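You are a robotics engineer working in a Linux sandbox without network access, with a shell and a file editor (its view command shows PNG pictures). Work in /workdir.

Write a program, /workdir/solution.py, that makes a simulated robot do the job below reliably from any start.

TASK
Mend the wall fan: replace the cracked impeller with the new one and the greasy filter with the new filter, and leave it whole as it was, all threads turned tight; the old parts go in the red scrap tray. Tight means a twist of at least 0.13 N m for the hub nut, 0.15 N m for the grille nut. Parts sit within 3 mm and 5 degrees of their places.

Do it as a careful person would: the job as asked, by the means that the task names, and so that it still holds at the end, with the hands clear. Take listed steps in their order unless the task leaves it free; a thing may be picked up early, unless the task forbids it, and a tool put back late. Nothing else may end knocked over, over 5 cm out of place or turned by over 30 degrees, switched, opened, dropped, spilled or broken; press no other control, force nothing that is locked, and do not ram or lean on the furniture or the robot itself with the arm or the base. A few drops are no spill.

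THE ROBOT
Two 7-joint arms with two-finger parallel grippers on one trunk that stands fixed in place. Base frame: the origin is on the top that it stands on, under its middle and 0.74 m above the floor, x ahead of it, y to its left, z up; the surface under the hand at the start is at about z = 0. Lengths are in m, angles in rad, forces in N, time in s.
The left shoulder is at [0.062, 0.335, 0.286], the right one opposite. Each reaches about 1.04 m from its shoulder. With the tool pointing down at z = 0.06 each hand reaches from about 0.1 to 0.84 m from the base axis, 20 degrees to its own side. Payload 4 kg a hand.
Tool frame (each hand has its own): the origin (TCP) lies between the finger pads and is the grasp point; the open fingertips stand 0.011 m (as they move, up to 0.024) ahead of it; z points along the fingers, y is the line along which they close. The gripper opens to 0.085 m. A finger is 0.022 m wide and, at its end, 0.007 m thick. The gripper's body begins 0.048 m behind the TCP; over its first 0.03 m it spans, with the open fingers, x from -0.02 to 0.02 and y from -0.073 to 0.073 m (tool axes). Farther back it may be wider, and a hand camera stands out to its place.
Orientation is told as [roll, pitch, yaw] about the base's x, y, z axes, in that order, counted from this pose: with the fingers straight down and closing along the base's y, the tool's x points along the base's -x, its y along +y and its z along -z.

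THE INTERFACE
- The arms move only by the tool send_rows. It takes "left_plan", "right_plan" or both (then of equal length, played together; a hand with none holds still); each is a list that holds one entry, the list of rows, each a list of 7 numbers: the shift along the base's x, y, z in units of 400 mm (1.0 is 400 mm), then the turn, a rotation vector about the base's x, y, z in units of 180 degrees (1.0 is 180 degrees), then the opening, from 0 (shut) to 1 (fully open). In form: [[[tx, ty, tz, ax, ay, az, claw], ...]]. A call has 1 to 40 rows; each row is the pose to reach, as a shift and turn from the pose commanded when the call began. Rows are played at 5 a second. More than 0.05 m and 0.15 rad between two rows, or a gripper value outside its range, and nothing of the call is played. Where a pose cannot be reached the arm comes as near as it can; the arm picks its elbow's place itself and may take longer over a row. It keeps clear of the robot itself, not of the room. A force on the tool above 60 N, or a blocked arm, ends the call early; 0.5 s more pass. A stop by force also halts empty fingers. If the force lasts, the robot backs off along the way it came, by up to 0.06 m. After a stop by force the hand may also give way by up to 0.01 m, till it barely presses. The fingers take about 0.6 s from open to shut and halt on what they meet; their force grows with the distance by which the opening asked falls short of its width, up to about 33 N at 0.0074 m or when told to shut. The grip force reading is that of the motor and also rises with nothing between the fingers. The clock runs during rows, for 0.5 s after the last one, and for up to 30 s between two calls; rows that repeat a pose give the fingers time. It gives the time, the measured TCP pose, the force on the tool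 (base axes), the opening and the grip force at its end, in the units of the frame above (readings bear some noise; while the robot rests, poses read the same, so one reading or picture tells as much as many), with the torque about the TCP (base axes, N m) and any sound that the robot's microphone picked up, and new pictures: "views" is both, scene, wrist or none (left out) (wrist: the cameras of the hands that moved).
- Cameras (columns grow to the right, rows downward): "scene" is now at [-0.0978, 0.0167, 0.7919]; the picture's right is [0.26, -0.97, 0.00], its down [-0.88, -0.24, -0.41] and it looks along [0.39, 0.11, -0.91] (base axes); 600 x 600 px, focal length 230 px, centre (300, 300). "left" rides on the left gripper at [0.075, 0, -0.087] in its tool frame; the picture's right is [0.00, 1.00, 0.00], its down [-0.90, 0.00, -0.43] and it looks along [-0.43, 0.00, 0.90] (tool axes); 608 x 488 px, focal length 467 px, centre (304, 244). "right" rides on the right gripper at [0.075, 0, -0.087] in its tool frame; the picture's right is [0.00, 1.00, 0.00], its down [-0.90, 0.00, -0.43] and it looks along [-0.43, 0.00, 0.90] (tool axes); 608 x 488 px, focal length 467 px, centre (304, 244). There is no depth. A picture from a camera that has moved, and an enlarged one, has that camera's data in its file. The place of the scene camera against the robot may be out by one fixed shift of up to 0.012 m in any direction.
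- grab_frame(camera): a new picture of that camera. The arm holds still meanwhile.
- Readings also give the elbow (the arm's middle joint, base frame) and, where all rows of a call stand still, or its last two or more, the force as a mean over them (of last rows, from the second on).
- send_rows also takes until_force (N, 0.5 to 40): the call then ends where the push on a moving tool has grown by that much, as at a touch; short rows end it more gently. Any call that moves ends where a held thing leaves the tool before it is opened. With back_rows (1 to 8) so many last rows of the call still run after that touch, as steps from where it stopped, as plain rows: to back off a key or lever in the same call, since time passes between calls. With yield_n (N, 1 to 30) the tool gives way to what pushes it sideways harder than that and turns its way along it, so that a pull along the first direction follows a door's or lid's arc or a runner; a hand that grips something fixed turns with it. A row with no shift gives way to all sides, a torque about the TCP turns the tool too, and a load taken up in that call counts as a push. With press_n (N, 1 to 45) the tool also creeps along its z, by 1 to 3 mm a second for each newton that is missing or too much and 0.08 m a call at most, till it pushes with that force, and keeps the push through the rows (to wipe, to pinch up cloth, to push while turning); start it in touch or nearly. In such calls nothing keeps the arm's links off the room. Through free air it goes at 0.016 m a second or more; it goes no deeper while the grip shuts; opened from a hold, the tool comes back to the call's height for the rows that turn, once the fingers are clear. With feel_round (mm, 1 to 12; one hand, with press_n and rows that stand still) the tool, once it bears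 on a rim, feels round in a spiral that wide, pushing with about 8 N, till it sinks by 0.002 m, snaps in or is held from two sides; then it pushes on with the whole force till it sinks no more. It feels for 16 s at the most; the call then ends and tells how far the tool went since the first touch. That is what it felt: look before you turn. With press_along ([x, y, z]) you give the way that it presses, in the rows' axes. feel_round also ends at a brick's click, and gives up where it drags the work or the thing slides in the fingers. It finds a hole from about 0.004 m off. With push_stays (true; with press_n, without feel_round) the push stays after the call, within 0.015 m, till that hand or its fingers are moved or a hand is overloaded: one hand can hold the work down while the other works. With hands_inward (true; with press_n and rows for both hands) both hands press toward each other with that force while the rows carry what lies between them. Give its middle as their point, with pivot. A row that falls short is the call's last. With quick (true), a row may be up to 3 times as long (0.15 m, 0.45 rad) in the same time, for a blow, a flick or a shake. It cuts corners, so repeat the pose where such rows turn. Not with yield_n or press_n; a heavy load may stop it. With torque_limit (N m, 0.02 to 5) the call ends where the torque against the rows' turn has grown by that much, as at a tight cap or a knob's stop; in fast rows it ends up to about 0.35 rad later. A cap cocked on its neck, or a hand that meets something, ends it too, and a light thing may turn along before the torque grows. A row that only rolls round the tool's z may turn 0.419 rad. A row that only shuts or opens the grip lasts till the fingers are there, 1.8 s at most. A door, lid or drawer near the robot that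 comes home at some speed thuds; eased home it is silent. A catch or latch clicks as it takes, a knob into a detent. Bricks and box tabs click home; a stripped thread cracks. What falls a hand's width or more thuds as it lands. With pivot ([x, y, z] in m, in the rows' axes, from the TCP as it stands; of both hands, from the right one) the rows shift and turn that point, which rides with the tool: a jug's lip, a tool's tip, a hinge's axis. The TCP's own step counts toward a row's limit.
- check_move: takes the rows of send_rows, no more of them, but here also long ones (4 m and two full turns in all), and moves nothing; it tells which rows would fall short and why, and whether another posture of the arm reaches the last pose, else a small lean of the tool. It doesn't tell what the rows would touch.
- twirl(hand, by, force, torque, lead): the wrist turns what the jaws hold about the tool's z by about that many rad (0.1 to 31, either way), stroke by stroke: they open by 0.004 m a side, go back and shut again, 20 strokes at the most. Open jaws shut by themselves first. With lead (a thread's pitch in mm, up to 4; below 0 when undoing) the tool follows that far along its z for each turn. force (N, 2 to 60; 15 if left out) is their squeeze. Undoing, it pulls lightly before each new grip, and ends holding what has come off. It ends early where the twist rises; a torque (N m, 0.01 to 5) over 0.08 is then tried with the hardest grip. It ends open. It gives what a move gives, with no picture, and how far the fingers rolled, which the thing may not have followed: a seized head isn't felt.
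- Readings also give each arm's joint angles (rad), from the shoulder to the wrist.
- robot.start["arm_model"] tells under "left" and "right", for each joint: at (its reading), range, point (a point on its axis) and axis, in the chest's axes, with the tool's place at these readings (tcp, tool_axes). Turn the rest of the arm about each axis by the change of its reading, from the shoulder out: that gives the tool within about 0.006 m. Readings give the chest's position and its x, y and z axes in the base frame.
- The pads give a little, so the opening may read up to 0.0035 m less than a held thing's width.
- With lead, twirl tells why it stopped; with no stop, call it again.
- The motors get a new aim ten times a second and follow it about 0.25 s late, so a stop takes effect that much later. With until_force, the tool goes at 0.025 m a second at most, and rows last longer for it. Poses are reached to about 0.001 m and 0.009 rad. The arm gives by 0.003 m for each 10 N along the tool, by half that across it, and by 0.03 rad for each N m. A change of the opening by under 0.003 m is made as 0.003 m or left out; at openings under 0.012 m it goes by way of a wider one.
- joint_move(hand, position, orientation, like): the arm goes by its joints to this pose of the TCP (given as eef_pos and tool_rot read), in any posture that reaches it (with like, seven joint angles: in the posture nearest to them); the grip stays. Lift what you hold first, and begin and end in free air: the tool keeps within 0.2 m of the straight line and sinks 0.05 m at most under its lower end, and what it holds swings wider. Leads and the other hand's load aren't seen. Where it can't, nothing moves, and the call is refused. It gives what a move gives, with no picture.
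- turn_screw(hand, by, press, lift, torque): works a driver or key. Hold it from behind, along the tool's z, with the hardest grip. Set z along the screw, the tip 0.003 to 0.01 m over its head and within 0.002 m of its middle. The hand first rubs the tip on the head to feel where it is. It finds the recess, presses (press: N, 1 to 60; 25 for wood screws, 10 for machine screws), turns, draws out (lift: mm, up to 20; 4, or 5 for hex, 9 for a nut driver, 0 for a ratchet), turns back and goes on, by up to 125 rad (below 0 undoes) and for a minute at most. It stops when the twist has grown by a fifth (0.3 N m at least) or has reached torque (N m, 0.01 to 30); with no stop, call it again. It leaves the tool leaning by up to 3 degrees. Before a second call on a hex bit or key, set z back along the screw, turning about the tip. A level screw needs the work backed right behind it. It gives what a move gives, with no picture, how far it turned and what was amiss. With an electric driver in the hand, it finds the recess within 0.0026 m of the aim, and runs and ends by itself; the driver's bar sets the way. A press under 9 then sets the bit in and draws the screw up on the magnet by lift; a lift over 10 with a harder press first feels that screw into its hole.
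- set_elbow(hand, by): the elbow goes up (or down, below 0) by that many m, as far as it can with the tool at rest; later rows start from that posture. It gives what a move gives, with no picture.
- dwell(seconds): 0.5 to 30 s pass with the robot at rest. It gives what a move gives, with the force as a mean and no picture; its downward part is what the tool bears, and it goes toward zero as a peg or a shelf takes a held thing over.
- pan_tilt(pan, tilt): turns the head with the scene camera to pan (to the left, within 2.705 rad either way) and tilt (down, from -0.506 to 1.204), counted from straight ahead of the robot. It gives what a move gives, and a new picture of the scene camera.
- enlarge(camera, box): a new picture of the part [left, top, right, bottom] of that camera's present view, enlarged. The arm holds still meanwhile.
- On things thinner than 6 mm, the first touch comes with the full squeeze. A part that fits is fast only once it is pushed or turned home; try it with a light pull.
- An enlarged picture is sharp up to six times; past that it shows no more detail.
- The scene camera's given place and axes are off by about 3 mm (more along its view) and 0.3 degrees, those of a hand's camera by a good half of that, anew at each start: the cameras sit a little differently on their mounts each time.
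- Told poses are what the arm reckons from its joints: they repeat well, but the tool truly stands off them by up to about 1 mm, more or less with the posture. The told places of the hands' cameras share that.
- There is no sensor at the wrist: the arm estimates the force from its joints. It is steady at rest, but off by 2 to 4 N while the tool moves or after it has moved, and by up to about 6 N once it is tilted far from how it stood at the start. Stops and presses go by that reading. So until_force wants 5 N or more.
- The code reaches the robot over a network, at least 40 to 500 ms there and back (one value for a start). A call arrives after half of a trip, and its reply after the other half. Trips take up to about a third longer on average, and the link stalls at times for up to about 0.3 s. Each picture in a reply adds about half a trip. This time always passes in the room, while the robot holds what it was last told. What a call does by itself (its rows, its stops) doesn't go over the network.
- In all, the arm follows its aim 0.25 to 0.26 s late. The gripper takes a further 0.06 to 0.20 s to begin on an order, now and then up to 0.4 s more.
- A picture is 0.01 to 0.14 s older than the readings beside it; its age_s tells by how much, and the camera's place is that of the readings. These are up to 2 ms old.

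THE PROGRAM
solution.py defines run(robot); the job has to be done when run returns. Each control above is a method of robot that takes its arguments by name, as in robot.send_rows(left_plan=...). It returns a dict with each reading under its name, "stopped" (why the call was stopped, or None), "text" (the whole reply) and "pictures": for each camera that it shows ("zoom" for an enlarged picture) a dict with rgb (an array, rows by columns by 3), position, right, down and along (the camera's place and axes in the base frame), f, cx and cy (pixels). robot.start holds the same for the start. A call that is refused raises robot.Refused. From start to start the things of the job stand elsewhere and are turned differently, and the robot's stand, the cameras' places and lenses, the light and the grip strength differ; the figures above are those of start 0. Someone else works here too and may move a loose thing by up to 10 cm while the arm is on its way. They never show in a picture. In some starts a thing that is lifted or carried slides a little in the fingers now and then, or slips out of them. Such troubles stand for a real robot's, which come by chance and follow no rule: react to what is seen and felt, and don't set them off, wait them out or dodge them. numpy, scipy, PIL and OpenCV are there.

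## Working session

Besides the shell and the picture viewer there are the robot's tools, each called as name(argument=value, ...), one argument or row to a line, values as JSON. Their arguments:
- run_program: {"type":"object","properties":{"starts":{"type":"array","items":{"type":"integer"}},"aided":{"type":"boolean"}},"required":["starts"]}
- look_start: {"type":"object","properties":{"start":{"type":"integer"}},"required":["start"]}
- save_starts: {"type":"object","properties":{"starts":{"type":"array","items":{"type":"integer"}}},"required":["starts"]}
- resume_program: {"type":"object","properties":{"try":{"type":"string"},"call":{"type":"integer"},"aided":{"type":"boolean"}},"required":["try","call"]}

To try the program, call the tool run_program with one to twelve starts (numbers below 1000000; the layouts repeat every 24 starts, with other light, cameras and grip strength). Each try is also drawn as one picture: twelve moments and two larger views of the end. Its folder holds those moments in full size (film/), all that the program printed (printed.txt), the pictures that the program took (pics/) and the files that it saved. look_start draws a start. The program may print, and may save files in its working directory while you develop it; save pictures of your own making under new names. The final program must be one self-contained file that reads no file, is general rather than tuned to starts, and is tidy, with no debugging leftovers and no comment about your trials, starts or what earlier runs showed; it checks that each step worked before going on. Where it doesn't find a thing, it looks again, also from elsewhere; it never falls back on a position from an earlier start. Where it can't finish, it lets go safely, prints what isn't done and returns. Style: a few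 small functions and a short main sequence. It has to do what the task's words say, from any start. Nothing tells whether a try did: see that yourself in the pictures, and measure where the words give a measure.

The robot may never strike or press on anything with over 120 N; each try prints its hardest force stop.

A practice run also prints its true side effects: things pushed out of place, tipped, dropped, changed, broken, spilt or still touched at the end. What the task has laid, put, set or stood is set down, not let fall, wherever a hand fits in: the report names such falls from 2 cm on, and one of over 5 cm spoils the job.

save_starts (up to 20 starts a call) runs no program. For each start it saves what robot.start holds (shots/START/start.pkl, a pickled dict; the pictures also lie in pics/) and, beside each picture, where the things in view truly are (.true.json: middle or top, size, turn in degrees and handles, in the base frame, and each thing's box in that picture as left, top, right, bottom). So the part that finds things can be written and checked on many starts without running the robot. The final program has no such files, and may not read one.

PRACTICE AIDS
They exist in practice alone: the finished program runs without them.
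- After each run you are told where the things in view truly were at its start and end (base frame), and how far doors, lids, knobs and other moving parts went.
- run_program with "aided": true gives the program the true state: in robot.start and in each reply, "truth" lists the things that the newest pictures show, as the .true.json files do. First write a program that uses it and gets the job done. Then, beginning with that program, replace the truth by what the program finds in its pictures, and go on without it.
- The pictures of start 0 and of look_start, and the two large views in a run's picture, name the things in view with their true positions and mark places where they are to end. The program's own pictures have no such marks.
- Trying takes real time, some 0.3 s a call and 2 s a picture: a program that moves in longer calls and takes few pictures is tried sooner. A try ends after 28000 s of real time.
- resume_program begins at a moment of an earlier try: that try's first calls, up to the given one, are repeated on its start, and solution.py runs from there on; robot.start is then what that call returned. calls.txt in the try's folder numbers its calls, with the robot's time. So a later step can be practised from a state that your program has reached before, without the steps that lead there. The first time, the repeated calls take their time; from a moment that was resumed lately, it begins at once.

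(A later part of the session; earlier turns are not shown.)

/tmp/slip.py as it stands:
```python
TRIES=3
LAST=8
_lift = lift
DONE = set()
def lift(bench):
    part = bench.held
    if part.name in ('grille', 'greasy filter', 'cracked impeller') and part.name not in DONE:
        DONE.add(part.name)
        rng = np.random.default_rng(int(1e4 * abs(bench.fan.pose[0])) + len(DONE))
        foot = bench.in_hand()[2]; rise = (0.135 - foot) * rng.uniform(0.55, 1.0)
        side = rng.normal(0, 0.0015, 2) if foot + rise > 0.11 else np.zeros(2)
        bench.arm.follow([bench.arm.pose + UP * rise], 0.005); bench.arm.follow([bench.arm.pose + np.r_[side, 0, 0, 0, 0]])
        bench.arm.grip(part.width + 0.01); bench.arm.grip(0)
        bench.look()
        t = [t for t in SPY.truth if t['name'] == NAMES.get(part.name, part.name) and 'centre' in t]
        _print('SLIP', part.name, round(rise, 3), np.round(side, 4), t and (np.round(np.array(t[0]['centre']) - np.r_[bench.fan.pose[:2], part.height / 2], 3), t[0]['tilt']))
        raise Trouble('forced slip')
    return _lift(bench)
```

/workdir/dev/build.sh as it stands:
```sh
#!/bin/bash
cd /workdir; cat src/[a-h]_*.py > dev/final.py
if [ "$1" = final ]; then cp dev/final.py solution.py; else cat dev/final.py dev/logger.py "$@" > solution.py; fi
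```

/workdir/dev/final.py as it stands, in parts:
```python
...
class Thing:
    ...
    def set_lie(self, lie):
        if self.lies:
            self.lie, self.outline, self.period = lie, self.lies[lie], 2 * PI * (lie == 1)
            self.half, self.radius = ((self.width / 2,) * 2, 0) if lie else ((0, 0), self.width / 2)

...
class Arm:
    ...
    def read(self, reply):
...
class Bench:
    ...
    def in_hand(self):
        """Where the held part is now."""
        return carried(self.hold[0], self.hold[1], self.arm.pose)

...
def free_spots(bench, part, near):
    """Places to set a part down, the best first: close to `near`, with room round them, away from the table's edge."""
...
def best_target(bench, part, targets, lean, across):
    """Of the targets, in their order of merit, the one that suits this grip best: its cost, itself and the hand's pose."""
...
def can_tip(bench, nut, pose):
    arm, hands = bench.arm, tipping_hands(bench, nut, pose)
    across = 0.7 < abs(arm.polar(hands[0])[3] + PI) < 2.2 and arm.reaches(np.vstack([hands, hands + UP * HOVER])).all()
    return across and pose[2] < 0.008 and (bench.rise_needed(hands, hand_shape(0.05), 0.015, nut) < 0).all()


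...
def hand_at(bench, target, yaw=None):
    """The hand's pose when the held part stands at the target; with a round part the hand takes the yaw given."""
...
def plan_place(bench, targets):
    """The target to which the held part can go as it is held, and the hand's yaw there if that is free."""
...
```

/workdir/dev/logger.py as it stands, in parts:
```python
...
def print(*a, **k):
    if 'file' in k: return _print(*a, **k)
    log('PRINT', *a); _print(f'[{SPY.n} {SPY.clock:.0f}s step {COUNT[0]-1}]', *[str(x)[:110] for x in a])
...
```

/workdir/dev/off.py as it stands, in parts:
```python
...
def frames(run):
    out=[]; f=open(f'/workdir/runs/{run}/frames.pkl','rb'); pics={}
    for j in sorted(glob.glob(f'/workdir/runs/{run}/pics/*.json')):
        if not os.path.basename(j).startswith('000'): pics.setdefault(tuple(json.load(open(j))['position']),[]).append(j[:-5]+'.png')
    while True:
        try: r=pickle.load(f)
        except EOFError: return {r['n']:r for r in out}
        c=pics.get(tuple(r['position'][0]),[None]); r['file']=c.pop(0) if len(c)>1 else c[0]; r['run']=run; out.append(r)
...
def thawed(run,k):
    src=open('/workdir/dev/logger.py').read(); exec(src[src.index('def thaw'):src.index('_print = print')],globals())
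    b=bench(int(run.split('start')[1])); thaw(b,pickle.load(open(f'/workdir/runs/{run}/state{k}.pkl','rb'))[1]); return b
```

```bash
cd /workdir; cat src/h_steps.py; cat dev/tip.py dev/slip.py
```

```text
# ---------------------------------------------------------------- threads and seats

STROKE = 3.6    # a turn of the hand that leaves the elbow near its place
TIGHT = 0.22    # N m, with a margin over what either nut needs


def on_axis(bench, nut, height, turn):
    """The hand's pose on a nut that stands so far up its thread."""
    return level(nut.pose, nut.seat[1] + np.clip(height, 0, nut.travel) + nut.pinch, bench.arm.heading(nut.pose) + turn)


def stroke(bench, nut, height, by, **how):
    """Wind the open hand back and turn the nut, below 0 to undo it; give why that ended and the nut's new height."""
    arm = bench.arm
    start = on_axis(bench, nut, height, np.sign(by) * STROKE / 2 - PI)
    arm.play([*np.linspace(arm.pose, arm.pose + YAW * (start - arm.pose), 16), start], nut.width + 0.012)
    stopped, rolled = arm.twirl(by=by, lead=np.sign(by) * 1000 * nut.pitch, **how)
    nut.pose = level((start + arm.pose) / 2, *nut.pose[2:4])    # the hand has swung round the thread's axis
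    return stopped, height - np.sign(by) * max(rolled, 1) * nut.pitch / (2 * PI)


def unscrew(bench, nut):
    """Undo a nut and lift it off."""
    approach(bench, nut, lambda: on_axis(bench, nut, nut.pose[2] - nut.seat[1], -PI))
    stopped, height = '', nut.pose[2] - nut.seat[1]
    while 'still held' not in stopped:
        if height > nut.travel + 3 * nut.pitch:
            raise Trouble(f'the {nut.name} has not come off')
        stopped, height = stroke(bench, nut, height, -STROKE, force=20)
    take_hold(bench, nut)
    lift(bench)
    bench.arm.straighten()


def start_thread(bench, nut):
    """Turn the held nut, which stands on the tip of its thread, as far as the wrist goes; give its height."""
    arm, start = bench.arm, bench.in_hand()
    turn = (TURN_LOW - TURN_HIGH) * (YAW + UP * nut.pitch / (2 * PI))
    arm.follow([carried(arm.pose, start, start + share * turn) for share in np.linspace(0, 1, 20)])
    nut.pose, bench.held = bench.seat_of(nut), None
    bench.set_fitted(nut, True)
    arm.grip(nut.width + 0.012)
    return nut.travel + turn[2]


def tighten(bench, nut, height):
    """Turn the nut down until it takes the torque, and takes it again at a new grip."""
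    was_tight = False
    while height > -3 * nut.pitch:
        stopped, height = stroke(bench, nut, height, 2 if was_tight else STROKE, force=15, torque=TIGHT)
        if was_tight and 'torque' in stopped:
            return
        was_tight = 'torque' in stopped
    raise Trouble(f'the {nut.name} has not come tight')


def seats(bench, part):
    seat = bench.seat_of(part) + UP * part.travel
    return [seat, seat + YAW * PI] if part is bench.new_filter else [seat]


def lower_into_seat(bench, part):
    """Line the held part up over its place in the fan and lower it until it sits there."""
    arm = bench.arm
    target, yaw = plan_place(bench, seats(bench, part))
    yaw, flip = arm.heading(target) + TURN_HIGH if part.pitch else yaw, target[3] - bench.fan.pose[3]
    for nudge in [(0, 0), (0, 0), *turned([0.0013, 0], np.arange(4) * PI / 2)]:
        for _ in range(3):
            above = hand_at(bench, seats(bench, part)[0] + YAW * flip, yaw)
            travel(bench, above + UP * (0.14 - target[2]))
            view = bench.look()
            measure_hold(bench, view)
            view.hide(part.hull(bench.in_hand(), 0.002))
            if part.radius and not bench.see(view, bench.fan, bench.fan.pose, 0.11):
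                raise Trouble('the fan is not where it was')
            goal = hand_at(bench, seats(bench, part)[0] + YAW * flip + np.r_[nudge, 0, 0, 0, 0], yaw)
            if apart(goal, arm.pose) < 0.01:
                break
        height = arm.lower(goal, 0.006)
        if -0.004 < height < (0.001 if part in bench.nuts else 0.002):
            return
        arm.follow([arm.pose + UP * (0.125 - bench.in_hand()[2])], 0.01)
    raise Trouble(f'the {part.name} does not go into its place')


def sits_right(bench, part):
    """Look whether a part lies in its place in the fan."""
    view = bench.look()
    bench.see(view, bench.fan, bench.fan.pose, 0.02)
    seat = bench.seat_of(part)
    pose = bench.spot(view, part, seat, 0.008, LOOSE * (0.05, 0.05, 1, 1, 1, 1) if part.pitch else LOOSE)
    within = 0.0018 if part.pitch else 0.0028
    return pose is not None and np.linalg.norm(pose[:3] - seat[:3]) < within and abs(pose[4:]).max() < 0.05


# ---------------------------------------------------------------- the steps

TRIES = 6


def survey(bench):
    """Get both arms out of the head's view and find everything on the table."""
    if bench.other_arm.pose[2] < 0.7:
        bench.other_arm.raise_high()
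    stand_aside(bench)
    things, middle = [bench.fan, bench.leaflet, bench.tray, bench.new_filter, bench.new_impeller], level((0.25, 0.15))
    views = [bench.overview(bench.robot.grab_frame(camera='scene')['pictures']['scene'])]
    for pan in (None, 0.8, -0.2):
        if pan and any(thing.pose is None for thing in things):
            views.append(bench.overview(bench.robot.pan_tilt(pan=pan, tilt=1.2)['pictures']['scene']))
        for thing in things:
            if thing.pose is not None or bench.see(views[-1], thing, middle, 0.65):
                views[-1].hide(thing.hull(thing.pose, 0.002))
    if bench.leaflet.pose is None or bench.fan.pose is None:
        raise Trouble('the fan or the leaflet is not to be seen')
    if bench.table is None:
        bench.note_table(views[0])
    sighted = bench.fan.pose
    find(bench, bench.fan)
    if apart(bench.fan.pose, sighted) < 0.025:
        bench.shift_overview(level(bench.fan.pose - sighted))
    for thing in things:
        if thing.pose is None and not any(bench.see(view, thing, *where) for view, *where in lookouts(bench, middle)):
            raise Trouble(f'the {thing.name} is nowhere to be seen')


def make_room(bench):
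    """If the fan stands too close to the arm to be worked on, move it a little."""
    fan = bench.fan
    for place in work_places(bench):
        if apart(place, fan.pose) == 0 and place[3] == fan.pose[3]:
            return
        if plan_grip(bench, fan, [place]) is not None:
            pick(bench, fan, lambda: [place])
            bench.home = fan.pose * (1, 1, 0, 1, 0, 0) if bench.home is None else bench.home
            return set_down(bench, [place])
    raise Trouble('there is no room to work on the fan')


def calibrate(bench):
    """Look at the fan from all sides to learn how the hand's camera sits on its mount."""
    views, poses = [], []
    for turn, z in ((-1.1, 0.21), (-2.5, 0.16), (-3.9, 0.21), (-5.3, 0.17)):
        hover(bench, bench.fan.pose, z, turn)
        views.append(bench.look())
        poses.append(bench.spot(views[-1], bench.fan, bench.fan.pose, 0.03, LOOSE))
        if poses[-1] is None or apart(poses[-1], poses[0]) > 0.012:
            find(bench, bench.fan)
            raise Trouble('the fan is not where it was')
    bench.mount, pose = find_mount(views, bench.fan.outline, poses)
    bench.set_pose(bench.fan, pose)


def take_off(bench, part):
    """Take a part off the fan and stand it on the table."""
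    def spots():
        return free_spots(bench, part, bench.fan.pose)
    if part.fitted and part.pitch:
        unscrew(bench, part)
    else:
        pick(bench, part, spots)
    set_down(bench, spots())
    set_upright(bench, part)


def scrap(bench, part):
    """Take an old part out of the fan and lay it in the tray."""
    tray = bench.tray

    def spots():
        ends = [tray.pose[:2] + turned([x, y], tray.pose[3]) for y in (0, -0.01, 0.01)[:3 if part.radius else 1] for x in (-0.064, 0.064)]
        return [level(end, 0.004, tray.pose[3] + k * PI / 2) for end in ends for k in range(1 if part.radius else 4)
                if all(other.distance(end) > 0.055 for other in bench.obstacles(part, tray))]
    hover(bench, tray.pose, 0.24)
    find(bench, tray)
    pick(bench, part, spots)
    set_down(bench, spots())
    hover(bench, tray.pose, 0.24)
    find(bench, tray)
    if not tray.holds(placed(part.footprint(), part.pose), 0.002).all():
        raise Trouble(f'the {part.name} is not in the tray')


def fetch(bench, part):
    """Take up a part with the hand upright; if it lies badly for that, first move it to a better place."""
    def targets():
        return [] if part.lie or abs(part.pose[4:]).max() > 0.1 else seats(bench, part)
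    for _ in range(3):
        set_upright(bench, part)
        if plan_grip(bench, part, targets(), [0]) is not None:
            return pick(bench, part, targets, [0])
        pick(bench, part, lambda: free_spots(bench, part, bench.fan.pose))
        set_down(bench, free_spots(bench, part, bench.fan.pose))
    raise Trouble(f'there is no way to grip the {part.name}')


def put_on(bench, part):
    """Put a part in its place in the fan; a nut is turned tight."""
    if part.fitted:
        take_off(bench, part)
    if not part.radius:
        hover(bench, bench.fan.pose, 0.2)
        find(bench, bench.fan)
    fetch(bench, part)
    lower_into_seat(bench, part)
    if part.pitch:
        tighten(bench, part, start_thread(bench, part))
        bench.arm.follow([bench.arm.pose + UP * 0.05], 0.02)
        bench.arm.straighten()
    else:
        release(bench)
        bench.set_fitted(part, True)
    if not sits_right(bench, part):
        raise Trouble(f'the {part.name} does not sit right')


def put_back(bench):
    """Stand the fan where it stood."""
    def at_home():
        return apart(fan.pose, home) < 0.02 and abs(fan.pose[3] - home[3]) < 0.2
    fan, home = bench.fan, bench.home
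    if home is not None:
        hover(bench, fan.pose, 0.2)
        find(bench, fan)
        if not at_home():
            pick(bench, fan, lambda: [home])
            set_down(bench, [home])
        if not at_home():
            raise Trouble('the fan is not back in its place')


def persist(bench, step, *parts):
    """Do a step, if need be several times, each time with the hand free; tell whether it worked."""
    for _ in range(TRIES):
        try:
            if bench.troubled:
                let_go(bench)
            step(bench, *parts)
            bench.troubled = False
            return True
        except (Trouble, bench.robot.Refused) as trouble:
            print(f'Trouble: {trouble}')
            bench.troubled = True
    return False


def run(robot):
    bench = Bench(robot)
    steps = [('find the things', survey),
             ('make room to work', make_room),
             ('set up the camera', calibrate),
             ('take off the first grille nut', take_off, bench.nuts[0]),
             ('take off the second grille nut', take_off, bench.nuts[1]),
             ('take off the grille', take_off, bench.grille),
             ('scrap the greasy filter', scrap, bench.old_filter),
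             ('take off the hub nut', take_off, bench.hub_nut),
             ('scrap the cracked impeller', scrap, bench.old_impeller),
             ('fit the new impeller', put_on, bench.new_impeller),
             ('tighten the hub nut', put_on, bench.hub_nut),
             ('fit the new filter', put_on, bench.new_filter),
             ('fit the grille', put_on, bench.grille),
             ('tighten the first grille nut', put_on, bench.nuts[0]),
             ('tighten the second grille nut', put_on, bench.nuts[1]),
             ('put the fan back', put_back)]
    while steps and persist(bench, *steps[0][1:]):
        steps.pop(0)
    persist(bench, stand_aside)
    print('Not done: ' + '; '.join(step[0] for step in steps) if steps else 'The fan is mended.')
# full cycle of quarter turns with pictures; replaces step TIPSTEP
def shots(bench, nut, tag):
    for turn, z in ((-PI, 0.11), (-1.6, 0.11), (-4.4, 0.2), (-2.4, 0.26)):
        hover(bench, nut.pose, z, turn); v = bench.look(); was = nut.lie; out = []
        for lie in range(3):
            nut.set_lie(lie); near = level(nut.pose, 0, nut.pose[3])
            fits = [fit(v, nut.outline, p, (FLAT + UP * .002) * (1, 1, 1, *[nut.period > 0] * 3), 0.0036) for p in search(v, nut.outline, near, 0.04, nut.period)[:3]]
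            p, s = max(fits, key=lambda f: f[1], default=(near, 0)); out.append(f'{s:.2f} z{p[2]*1000:.0f}' + (f' y{wrap(p[3]-nut.pose[3]):.2f}' if lie == 1 else ''))
        nut.set_lie(was); log('SHOT', tag, out, truth_of(nut))
def truth_of(nut):
    t = [t for t in SPY.truth or [] if t['name'] == nut.name and 'centre' in t]
    t = t and min(t, key=lambda t: apart(np.array(t['centre']), nut.pose))
    return t and (t['centre'], t['tilt'])
def cycle(bench, nut):
    arm = bench.arm
    nut.set_lie(2); spots = [s for s in free_spots(bench, nut, nut.pose) if can_tip(bench, nut, s)]; nut.set_lie(0)
    pick(bench, nut, lambda: spots[:1]); set_down(bench, spots[:1]); nut.pose[3] = spots[0][3]
    for k, after in enumerate((1, 2)):
        yaw = spots[0][3] if k == 0 else nut.pose[3] + PI
        def plan():
            p = nut.pose.copy(); p[3] = yaw
            if k: p[:2] += turned([0.0088, 0], yaw)
            return tipping_hands(bench, nut, p)[0]
        approach(bench, nut, plan); take_hold(bench, nut)
        hands = tipping_hands(bench, nut, arm.pose); arm.follow(hands + UP * 0.015, 0.01)
        nut.set_lie(after); bench.hold = level(hands[-1], 0, hands[-1, 3] + PI * (k == 0)), hands[-1]
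        arm.lower(hands[-1], 0.003); release(bench); hover(bench, nut.pose, 0.11); find(bench, nut)
        log('TIPPED', after, fm(nut.pose), truth_of(nut)); _print('tipped', after, truth_of(nut)); shots(bench, nut, after)
    bench.troubled = True; find(bench, nut)
    for _ in range(5):
        if not nut.lie: break
        if can_tip(bench, nut, nut.pose): tip_over(bench, nut)
        else:
            sp = lambda: [s for s in free_spots(bench, nut, nut.pose) if can_tip(bench, nut, s)]
            pick(bench, nut, sp); set_down(bench, sp())
        _print('back', nut.lie, truth_of(nut)); shots(bench, nut, nut.lie)
_take_off = take_off
def take_off(bench, part):
    _take_off(bench, part)
    if part.pitch: cycle(bench, part)
TRIES = 1
# forced slips: one per step from SLIP_FROM on, at a random distance from the lift-off
TRIES = 2
SLIP = dict(origin=None, dist=None, done=set(), rng=None)
_lift0, _play0 = lift, Arm.play
def lift(bench):
    s = SLIP
    if s['rng'] is None:
        s['rng'] = np.random.default_rng(); s['first'] = s['rng'].choice(SLIP_FROM)
    k = COUNT[0] - 1; s['origin'] = None
    if k >= s['first'] and k not in s['done'] and bench.held.name != 'fan' and (ONLY is None or bench.held.name in ONLY):
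        s['done'].add(k); s['origin'] = bench.arm.pose[:3].copy(); s['part'] = bench.held
        s['dist'] = s['rng'].uniform(0.07, 0.14) if s['rng'].random() < 0.65 else s['rng'].uniform(0.14, 0.26)
    return _lift0(bench)
def play(self, poses, openings=None, **stops):
    s, b = SLIP, BENCH
    if s['origin'] is not None and b.held is s['part']:
        far = np.linalg.norm(np.array(poses)[:, :3] - s['origin'], axis=1) > s['dist']
        if far.any():
            k = int(far.argmax()); s['origin'] = None; part = b.held
            poses = np.array(poses)[:k + 2]; op = np.zeros(len(poses)); op[max(k - 1, 0):] = part.width + 0.02
            _play0(self, poses, op, **stops); _play0(self, [self.pose], 0)
            s['at'] = b.in_hand(); s['report'] = part
            raise Trouble('forced slip')
    return _play0(self, poses, openings, **stops)
Arm.play = play
_let_go0 = let_go
def let_go(bench):
    part = SLIP.pop('report', None); res = 'NOT FOUND'
    try:
        r = _let_go0(bench); res = 'found'; return r
    finally:
        if part:
            t = [t for t in SPY.truth or [] if t['name'] == NAMES.get(part.name, part.name) and 'centre' in t]
            t = t and min(t, key=lambda t: apart(np.array(t['centre']), SLIP['at']))
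            log('SLIP', part.name, 'from', fm(np.r_[bench.fan.own(SLIP['at']), SLIP['at'][2]]), 'to', t and (fm(np.r_[bench.fan.own(np.array(t['centre'])), t['centre'][2]]), t['tilt']), res, fm(part.pose))
def print(*a, **k):
    if 'file' in k: return _print(*a, **k)
    log('PRINT', *a)
    if 'forced' not in a[0]: _print(f'[{SPY.n} step {COUNT[0]-1}]', str(a[0])[:60])
SLIP_FROM, ONLY = [3, 5, 7, 9, 11], None
```

```bash
cd /workdir; ls runs | tail -8; ls runs/043*; tail -40 runs/043*/log.txt | cut -c1-220; cat dev/logger.py; cat dev/off.py
```

```text
038_start57
038_start58
038_start59
039_start55
040_start55
041_start55
042_start2
043_start2
calls.txt
film
film.png
frames.pkl
log.txt
pics
printed.txt
solution.py
state3.pkl
[ 180  458.7] > find  grille nut
[ 181  458.7]   < spot_fallen grille nut lie 2 r0.120 [1.0, 1.0, 1.0, 0.96, 0.94, 0.81] (128.7 -98.7 1.7 | -5.517 0.000 0.000) ERR (-0.3 -1.7 1.7) yaw 0.0 tilt 180 1.1s
[ 181  458.7] > pick  grille nut 
[ 181  458.7]   > approach  grille nut 
[ 181  458.7]     > travel  (128.7 -98.7 98.2 | -3.946 0.000 0.000) 0.071
[ 182  464.1]       . send_ left_=5 (129.5 -98.9 118.1 | 2.339 0.001 -0.002) f [-0.3, -0.3, 0.2] tz -0.14 w 0.0705 el [ 1.37  0.53 -0.06  1.83  0.05  0.79 -0.65] 
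[ 182  464.1]     > find  grille nut
[ 183  464.1]       < spot_fallen grille nut lie 2 r0.120 [1.0, 0.71, 0.44, 0.37, 0.18, 0.16] (128.8 -98.7 2.8 | -5.517 0.000 0.000) ERR (-0.2 -1.7 2.8) yaw 0.0 tilt 180 1.0s
[ 184  467.7]     . send_ left_=1 (127.9 -98.6 117.9 | 2.340 0.001 -0.002) f [0.3, -0.4, 0.2] tz -0.18 w 0.0513 el [ 1.37  0.53 -0.06  1.83  0.04  0.79 -0.65] 
[ 185  468.5]     . send_ left_=1 (129.2 -98.9 118.0 | 2.340 -0.002 0.007) f [-0.5, -0.2, 0.1] tz -0.11 w 0.0513 el [ 1.36  0.53 -0.07  1.83  0.04  0.78 -0.64] 
[ 186  472.8]     . send_ left_=18 until=7 (128.6 -98.5 28.9 | 2.332 0.000 -0.002) f [-0.4, -1.0, 1.5] tz -0.02 w 0.0513 el [ 1.38  0.7  -0.05  1.9   0.06  0.55 -0.66] 
[ 186  472.8]     < lower goal (128.8 -98.7 9.3 | -3.946 0.000 0.000) height -0.4 0.0s
[ 187  472.8]     < spot grille nut z0.003 r0.005 [0.0] None 0.0s
[ 188  474.5]     . send_ left_=3 (128.6 -98.6 119.3 | 2.332 0.002 0.000) f [0.3, 0.0, -2.0] tz -0.15 w 0.0513 el [ 1.36  0.53 -0.07  1.83  0.05  0.79 -0.65] 
[ 188  474.5]     > travel  (128.8 -98.7 99.3 | -3.946 0.000 0.000) 0.071
[ 189  476.9]       . send_ left_=1 (128.9 -98.6 118.7 | 2.340 0.002 -0.002) f [0.4, 0.0, -2.0] tz -0.13 w 0.0713 el [ 1.36  0.53 -0.07  1.83  0.05  0.79 -0.65] 
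[ 189  476.9]     > find  grille nut
[ 190  476.9]       < spot_fallen grille nut lie 2 r0.120 [0.46, 0.39, 0.38, 0.19, 0.19, 0.0] None 0.9s
[ 190  476.9]       > hover  (128.8 -98.7 2.8 | -5.517 0.000 0.000) 0.26 -2
[ 190  476.9]         > travel  (148.1 -104.0 260.0 | -3.412 0.000 0.000) 0.07
[ 191  480.5]           . send_ left_=8 (147.8 -104.0 280.0 | 2.871 -0.003 0.002) f [-0.2, -1.2, -1.7] tz -0.15 w 0.0713 el [ 1.42  0.34  0.07  1.52 -0.03  1.27 -1.07] 
[ 192  480.5]       < spot_fallen grille nut lie 2 r0.250 [1.0, 0.75, 0.53, 0.42, 0.36, 0.34] (128.7 -11.4 0.2 | -5.517 0.000 0.000) ERR (-0.3 -1.4 0.2) yaw 0.0 tilt 180 2.3s
[ 192  480.5]     > travel  (132.2 -15.0 97.6 | -3.946 -0.080 0.000) 0.071
[ 193  487.4]       . send_ left_=8 (134.0 -15.5 117.8 | 2.333 -0.073 -0.002) f [-0.3, -1.1, -0.2] tz -0.09 w 0.0713 el [ 1.26  0.43 -0.08  2.02  0.    0.75 -0.53] 
[ 193  487.4]     > find  grille nut
[ 194  487.4]       < spot_fallen grille nut lie 2 r0.120 [1.0, 0.71, 0.44, 0.21, 0.21, 0.19] (129.3 -11.4 2.1 | -5.517 0.000 0.000) ERR (0.3 -1.4 2.1) yaw 0.0 tilt 180 1.0s
[ 195  491.0]     . send_ left_=1 (133.4 -16.7 117.7 | 2.337 -0.085 0.004) f [0.7, -0.9, -0.4] tz -0.09 w 0.0513 el [ 1.25  0.44 -0.09  2.01 -0.01  0.77 -0.52] 
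[ 196  491.9]     . send_ left_=1 (134.0 -16.2 117.7 | 2.337 -0.084 -0.005) f [0.2, -1.3, -0.5] tz -0.16 w 0.0513 el [ 1.26  0.44 -0.09  2.01 -0.    0.77 -0.53] 
[ 197  496.1]     . send_ left_=18 until=7 (133.8 -16.0 28.7 | 2.337 -0.077 -0.005) f [-0.4, -0.9, 1.4] tz -0.13 w 0.0513 el [ 1.28  0.64 -0.07  2.09  0.02  0.48 -0.55] 
[ 197  496.1]     < lower goal (132.8 -15.0 9.4 | -3.946 -0.080 0.000) height -0.7 0.0s
[ 198  496.1]     < spot grille nut z0.002 r0.005 [0.79] (129.3 -11.2 1.7 | -5.517 0.000 0.000) ERR (0.3 -1.2 1.7) yaw 0.0 tilt 180 0.0s
[ 198  496.1]   > take_hold  grille nut
[ 199  498.2]     . send_ left_=1 (134.1 -16.2 28.9 | 2.342 -0.077 0.004) f [-0.8, -0.6, 0.8] tz -0.1 w 0.0264 el [ 1.26  0.63 -0.08  2.1   0.01  0.48 -0.54] 
[ 200  498.2]     < measure_hold grille nut [0.28, 0.68, 0.68] (128.4 -11.5 1.6 | -5.517 0.000 0.000) ERR (-0.6 -0.5 1.6) yaw 0.0 tilt 180 off (5.2 0.7 -7.8) 0.1s
[ 200  498.2]   > lift 
[ 201  499.8]     . send_ left_=3 until=10 (133.8 -16.1 41.6 | 2.342 -0.077 0.004) f [-0.7, -1.1, -1.0] tz -0.25 w 0.0264 el [ 1.26  0.6  -0.08  2.09  0.01  0.51 -0.54] 
[ 201  499.8] > set_down  
[ 201  499.8]   ! set_down Trouble('there is no place for the grille nut')
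[ 201  499.8] PRINT Trouble: there is no place for the grille nut
[ 201  499.8] PRINT Not done: take off the first grille nut; take off the second grille nut; take off the grille; scrap the greasy filter; take off the hub nut; scrap the cracked impeller; fit the new impeller; tighten t


# ================================================================ development logger
import pickle, time, traceback, base64, zlib
LOG = open('log.txt', 'w')
STATE = None
FRAMES = open('frames.pkl', 'wb')
FIRST = 0
LAST = 99
CALL0 = 0
DEPTH = [0]
def log(*a):
    print(f'[{SPY.n:4d} {SPY.clock:6.1f}]', '  ' * DEPTH[0] + ' '.join(str(x) for x in a), file=LOG, flush=True)
def fm(p, k=1000):
    p = np.asarray(p, float)
    return '(' + ' '.join(f'{v*1000:.1f}' for v in p[:3]) + (' | ' + ' '.join(f'{v:.3f}' for v in p[3:]) if len(p) > 3 else '') + ')'
class Spy:
    def __init__(s, robot):
        s.robot, s.start, s.Refused, s.n, s.clock, s.truth, s.rep = robot, robot.start, robot.Refused, CALL0, robot.start.get('clock', 0), robot.start.get('truth'), robot.start
    def __getattr__(s, name):
        def call(**kw):
            t0 = time.time()
            try: rep = getattr(s.robot, name)(**kw)
            except s.Refused as e:
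                log('REFUSED', name, e); raise
            s.n += 1; s.clock = rep.get('clock', s.clock)
            if rep.get('pictures'):
                s.truth = rep.get('truth'); b = BENCH
                pickle.dump(dict(n=s.n, k=s.n - CALL0, cam=list(rep['pictures']), position=[p['position'] for p in rep['pictures'].values()], truth=s.truth, pose=b.arm.pose, width=b.arm.width, mount=b.mount, held=b.held and (b.held.name, b.in_hand()), things=[(t.name, t.pose, t.fitted) for t in b.things]), FRAMES); FRAMES.flush()
            side = 'right' if 'right_plan' in kw or kw.get('hand') == 'right' else 'left'
            if side + '_eef_pos' in rep and name not in ('grab_frame', 'enlarge'):
                s.rep = rep
                extra = ' | '.join(l[:260] for l in rep['text'].split('\n') if not l.startswith(('left_', 'right_', 'chest', 'head', 'clock', 'left joints', 'right joints', 'truth')))
                what = {k: (len(v[0]) if k.endswith('_plan') else v) for k, v in kw.items() if k not in ('position', 'orientation', 'like', 'hand')}
                log('.', name[:5], ' '.join(f'{k[:5]}={v}' for k, v in what.items()), fm(np.r_[rep[side + '_eef_pos'], rep[side + '_tool_rot'][::-1]]), 'f', rep[side + '_wrist_force'], 'tz', rep[side + '_torque'][2], 'w', rep[side + '_width'], 'el', np.round(rep[side + '_joint angles'], 2), extra)
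            return rep
        return call
NAMES = {'fan': 'fan housing', 'grille': 'fan grille', 'scrap tray': 'red scrap tray'}
def versus(thing, pose):
    if pose is None: return 'None'
    ts = [t for t in SPY.truth or [] if t['name'] == NAMES.get(thing.name, thing.name) and 'centre' in t]
    if not ts: return fm(pose)
    t = min(ts, key=lambda t: apart(np.array(t['centre']), pose))
    half = {'fan': 0.055, 'grille': 0.018, 'scrap tray': 0.0125, 'leaflet': 0.1325}.get(thing.name, thing.height / 2)
    c = placed([(0, 0, half)], pose)[0]
    return f"{fm(pose)} ERR {fm(c - t['centre'])} yaw {np.degrees(wrap(pose[3] - np.radians(t['yaw'] + 90 * (thing.name == 'leaflet')), thing.period or 1e-9)):.1f} tilt {t['tilt']}"
def brief(a):
    return a.name if isinstance(a, Thing) else fm(a) if isinstance(a, np.ndarray) and a.ndim == 1 else f'{a:.4g}' if isinstance(a, float) else str(a) if isinstance(a, (int, str, bool, np.bool_)) or a is None else ''
def traced(f, after=None, quiet=False):
    def g(*a, **k):
        if not quiet: log('>', f.__name__, *[brief(x) for x in a]); DEPTH[0] += 1
        t0 = time.process_time()
        try: r = f(*a, **k)
        except Exception as e:
            if not quiet: log('!', f.__name__, repr(e))
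            raise
        finally:
            if not quiet: DEPTH[0] -= 1
        if after: log('<', f.__name__, after(r, *a), f'{time.process_time() - t0:.1f}s')
        return r
    g.__name__ = f.__name__
    return g
SHARES = []
_fit = fit
def fit(*a, **k):
    r = _fit(*a, **k); SHARES.append(round(float(r[1]), 2)); return r
def shares():
    s = list(SHARES); SHARES.clear(); return s
Bench.spot = traced(Bench.spot, lambda r, b, v, th, near, rad, *a: f'{th.name} z{near[2]:.3f} r{rad:.3f} {shares()} {versus(th, r)}', True)
Bench.spot_fallen = traced(Bench.spot_fallen, lambda r, b, v, th, near, rad, *a: f'{th.name} lie {th.lie} r{rad:.3f} {sorted(shares())[::-1][:6]} {versus(th, r)}', True)
measure_hold = traced(measure_hold, lambda r, b, *a: f'{b.held.name} {shares()} {versus(b.held, b.in_hand())} off {fm(attitude(b.arm.pose).inv().apply(b.in_hand()[:3] - b.arm.pose[:3]))}', True)
find_mount = traced(find_mount, lambda r, *a: f'{fm(r[0])} {versus(BENCH.fan, r[1])}', True)
Arm.lower = traced(Arm.lower, lambda r, a, goal, *x: f'goal {fm(goal)} height {r*1000:.1f}', True)
for _n in TRACE if 'TRACE' in globals() else 'tip_over set_upright travel hover stand_aside find approach take_hold pick lift release set_down let_go unscrew start_thread tighten lower_into_seat fetch'.split():
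    if _n in globals(): globals()[_n] = traced(globals()[_n])
sits_right = traced(sits_right, lambda r, *a: r, True)
_persist = persist
COUNT = [0]
def persist(bench, step, *parts):
    global BENCH
    BENCH = bench; k = COUNT[0]; COUNT[0] += 1
    if k == 0 and STATE: thaw(bench, pickle.loads(zlib.decompress(base64.b64decode(STATE))))
    if k < FIRST or k > LAST: return True
    log('=====', k, step.__name__, *[p.name for p in parts])
    pickle.dump((SPY.n, freeze(bench)), open(f'state{k}.pkl', 'wb'))
    return _persist(bench, step, *parts)
def freeze(b):
    d = {'things': [(t.pose, t.fitted) for t in b.things], 'fixtures': [dict(vars(t)) for t in b.fixtures], 'table': b.table and dict(vars(b.table)),
         'arms': [(a.pose, a.width, a.opening, a.elbow) for a in (b.arm, b.other_arm)],
         'bare': b.bare and {k: v for k, v in vars(b.bare).items() if k != 'image'}}
    d['rest'] = {k: v for k, v in vars(b).items() if v is None and k not in ('table', 'bare') or isinstance(v, (np.ndarray, float, int, bool))}
    return d
def thaw(b, d):
    for t, (pose, fitted) in zip(b.things, d['things']): t.pose, t.fitted = pose, fitted
    b.set_fitted(b.grille, b.grille.fitted)
    b.fixtures = [Thing(**t) for t in d['fixtures']]; b.table = d['table'] and Thing(**d['table'])
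    for a, s in zip((b.arm, b.other_arm), d['arms']): a.pose, a.width, a.opening, a.elbow = s[:4]
    if d['bare']:
        b.bare = View.__new__(View); vars(b.bare).update(d['bare']); b.bare.image = np.zeros(b.bare.clear.shape + (3,), np.float32)
    vars(b).update(d['rest'])
_print = print
def print(*a, **k):
    if 'file' in k: return _print(*a, **k)
    log('PRINT', *a); _print(f'[{SPY.n} {SPY.clock:.0f}s step {COUNT[0]-1}]', *[str(x)[:110] for x in a])
_run = run
def run(robot):
    global SPY
    SPY = Spy(robot)
    if STATE: SPY.start = {**START, **{k: v for k, v in robot.start.items() if k != 'arm_model'}}
    try: _run(SPY)
    except Exception:
        log(traceback.format_exc()); _print(traceback.format_exc()[-600:])
import sys,pickle,json,time,glob,os
exec(open('/workdir/dev/final.py').read())
np.set_printoptions(precision=4,suppress=True,linewidth=200)
def load(f):
    j=json.load(open(f[:-4]+'.json')); j=j.get('camera',j) if isinstance(j.get('camera'),dict) else j
    return {**j,'rgb':cv2.imread(f)[...,::-1].copy()}
def draw(im,view,outline,pose,k=1,col=(0,255,0),off=(0,0)):
    for p in view.project(placed(seen_points(outline,pose,view),pose)): cv2.circle(im,tuple(np.round(((p+0.5-off)*k-0.5)*16).astype(int)),16,col,-1,cv2.LINE_AA,4)
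def crop(view,pic,c,half,k):
    x,y=np.round(view.project(np.array(c))).astype(int); im=cv2.copyMakeBorder(pic['rgb'],600,600,600,600,0)[y+600-half:y+600+half,x+600-half:x+600+half]
    return cv2.resize(np.uint8(255*(im/255.)**0.6),None,fx=k,fy=k,interpolation=cv2.INTER_CUBIC),np.array([x-half,y-half])
def save(ims,n=4):
    while len(ims)%n: ims.append(ims[0]*0)
    cv2.imwrite('/tmp/a.png',np.vstack([np.hstack(ims[i:i+n]) for i in range(0,len(ims),n)])[...,::-1])
class Fake: pass
def bench(s=0):
    r=Fake(); r.start=pickle.load(open(f'/workdir/shots/{s%24}/start.pkl','rb')); return Bench(r)
def frames(run):
    out=[]; f=open(f'/workdir/runs/{run}/frames.pkl','rb'); pics={}
    for j in sorted(glob.glob(f'/workdir/runs/{run}/pics/*.json')):
        if not os.path.basename(j).startswith('000'): pics.setdefault(tuple(json.load(open(j))['position']),[]).append(j[:-5]+'.png')
    while True:
        try: r=pickle.load(f)
        except EOFError: return {r['n']:r for r in out}
        c=pics.get(tuple(r['position'][0]),[None]); r['file']=c.pop(0) if len(c)>1 else c[0]; r['run']=run; out.append(r)
def view_of(r):
    pic=load(r['file']); v=View(pic,r['mount'] if r['cam']==['left'] else np.zeros(6))
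    if r['cam']==['left']:
        for shape in finger_shapes(r['width']): v.hide(placed(shape,r['pose']))
    return pic,v
NAMES={'fan':'fan housing','grille':'fan grille','scrap tray':'red scrap tray'}
def true_poses(r,th):
    half={'fan':0.055,'grille':0.018,'scrap tray':0.0125,'leaflet':0.1325}.get(th.name,th.height/2)
    return [level(t['centre'],t['centre'][2]-half,np.radians(t['yaw']+90*(th.name=='leaflet'))) for t in r['truth'] or [] if t['name']==NAMES.get(th.name,th.name) and 'centre' in t]
def overlay(r,th,pose,outline=None):
    pic,v=view_of(r); im=np.uint8(255*(pic['rgb']/255.)**0.7); im[v.clear==0]//=2; o=th.outline if outline is None else outline
    m=match(v,o,pose,3); px=v.project(placed(m[0],pose)); d=abs(((px-m[1])*m[2]).sum(1))
    for p,s,dd,c in zip(px,m[3],d,m[4]):
        cv2.circle(im,tuple(np.round(p*16).astype(int)),24,(90,90,255) if not c else (255,0,0) if s==0 else (255,0,255) if dd>max(1.2,0.0006/v.pixel_size(pose[:3])) else (0,255,0) if s>0.7 else (255,255,0),-1,cv2.LINE_AA,4)
    return im
def thawed(run,k):
    src=open('/workdir/dev/logger.py').read(); exec(src[src.index('def thaw'):src.index('_print = print')],globals())
    b=bench(int(run.split('start')[1])); thaw(b,pickle.load(open(f'/workdir/runs/{run}/state{k}.pkl','rb'))[1]); return b
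```

```bash
cd /workdir; dev/build.sh final; cat > /tmp/t.py <<'E'
exec(open('/workdir/dev/off.py').read())
b=thawed('043_start2',3); fr=frames('043_start2'); r=fr[200]
for t,(n,p,f) in zip(b.things,r['things']): t.pose,t.fitted=p,f
nut=[n for n in b.nuts if not n.fitted][0]; nut.set_lie(2); b.arm.pose=r['pose']
print(nut.pose,b.arm.pose,r['held'])
sp=lambda:[s for s in free_spots(b,nut,nut.pose) if can_tip(b,nut,s)]
print(len(free_spots(b,nut,nut.pose)),len(sp())); print(np.array(sp()[:5]))
for lean in (0,-0.077,-0.08): print(best_target(b,nut,sp(),lean,1.571))
b.held=nut; b.hold=(r['held'][1],b.arm.pose)
print(len(sp()), hand_at(b,b.in_hand()), b.arm.pose[3]-b.in_hand()[3])
print(plan_place(b,sp()))
E
python3 /tmp/t.py
```

```text
[ 0.1293 -0.0112  0.0017 -5.5167  0.      0.    ] [ 0.133  -0.0152  0.009  -3.9412 -0.077   0.004 ] ('grille nut', array([ 0.133 , -0.0152,  0.0016, -5.5167,  0.    ,  0.    ]))
200 1
[[ 0.0993 -0.1047  0.      0.79    0.      0.    ]]
(np.float64(0.08350818348370552), array([ 0.0993, -0.1047,  0.    ,  0.79  ,  0.    ,  0.    ]), array([ 0.0993, -0.1047,  0.0065, -3.9222,  0.    ,  0.    ]))
(np.float64(0.3145081834837055), array([ 0.0993, -0.1047,  0.    ,  0.79  ,  0.    ,  0.    ]), array([ 0.1029, -0.1082,  0.0073, -3.9222, -0.077 ,  0.    ]))
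(np.float64(0.3235081834837055), array([ 0.0993, -0.1047,  0.    ,  0.79  ,  0.    ,  0.    ]), array([ 0.1029, -0.1082,  0.0074, -3.9222, -0.08  ,  0.    ]))
0 [ 0.133  -0.0152  0.009  -3.9412 -0.077   0.004 ] 1.5755170060751862Traceback (most recent call last):
  File "/tmp/t.py", line 11, in <module>
    print(plan_place(b,sp()))
          ~~~~~~~~~~^^^^^^^^
  File "<string>", line 964, in plan_place
Trouble: there is no place for the grille nut
```

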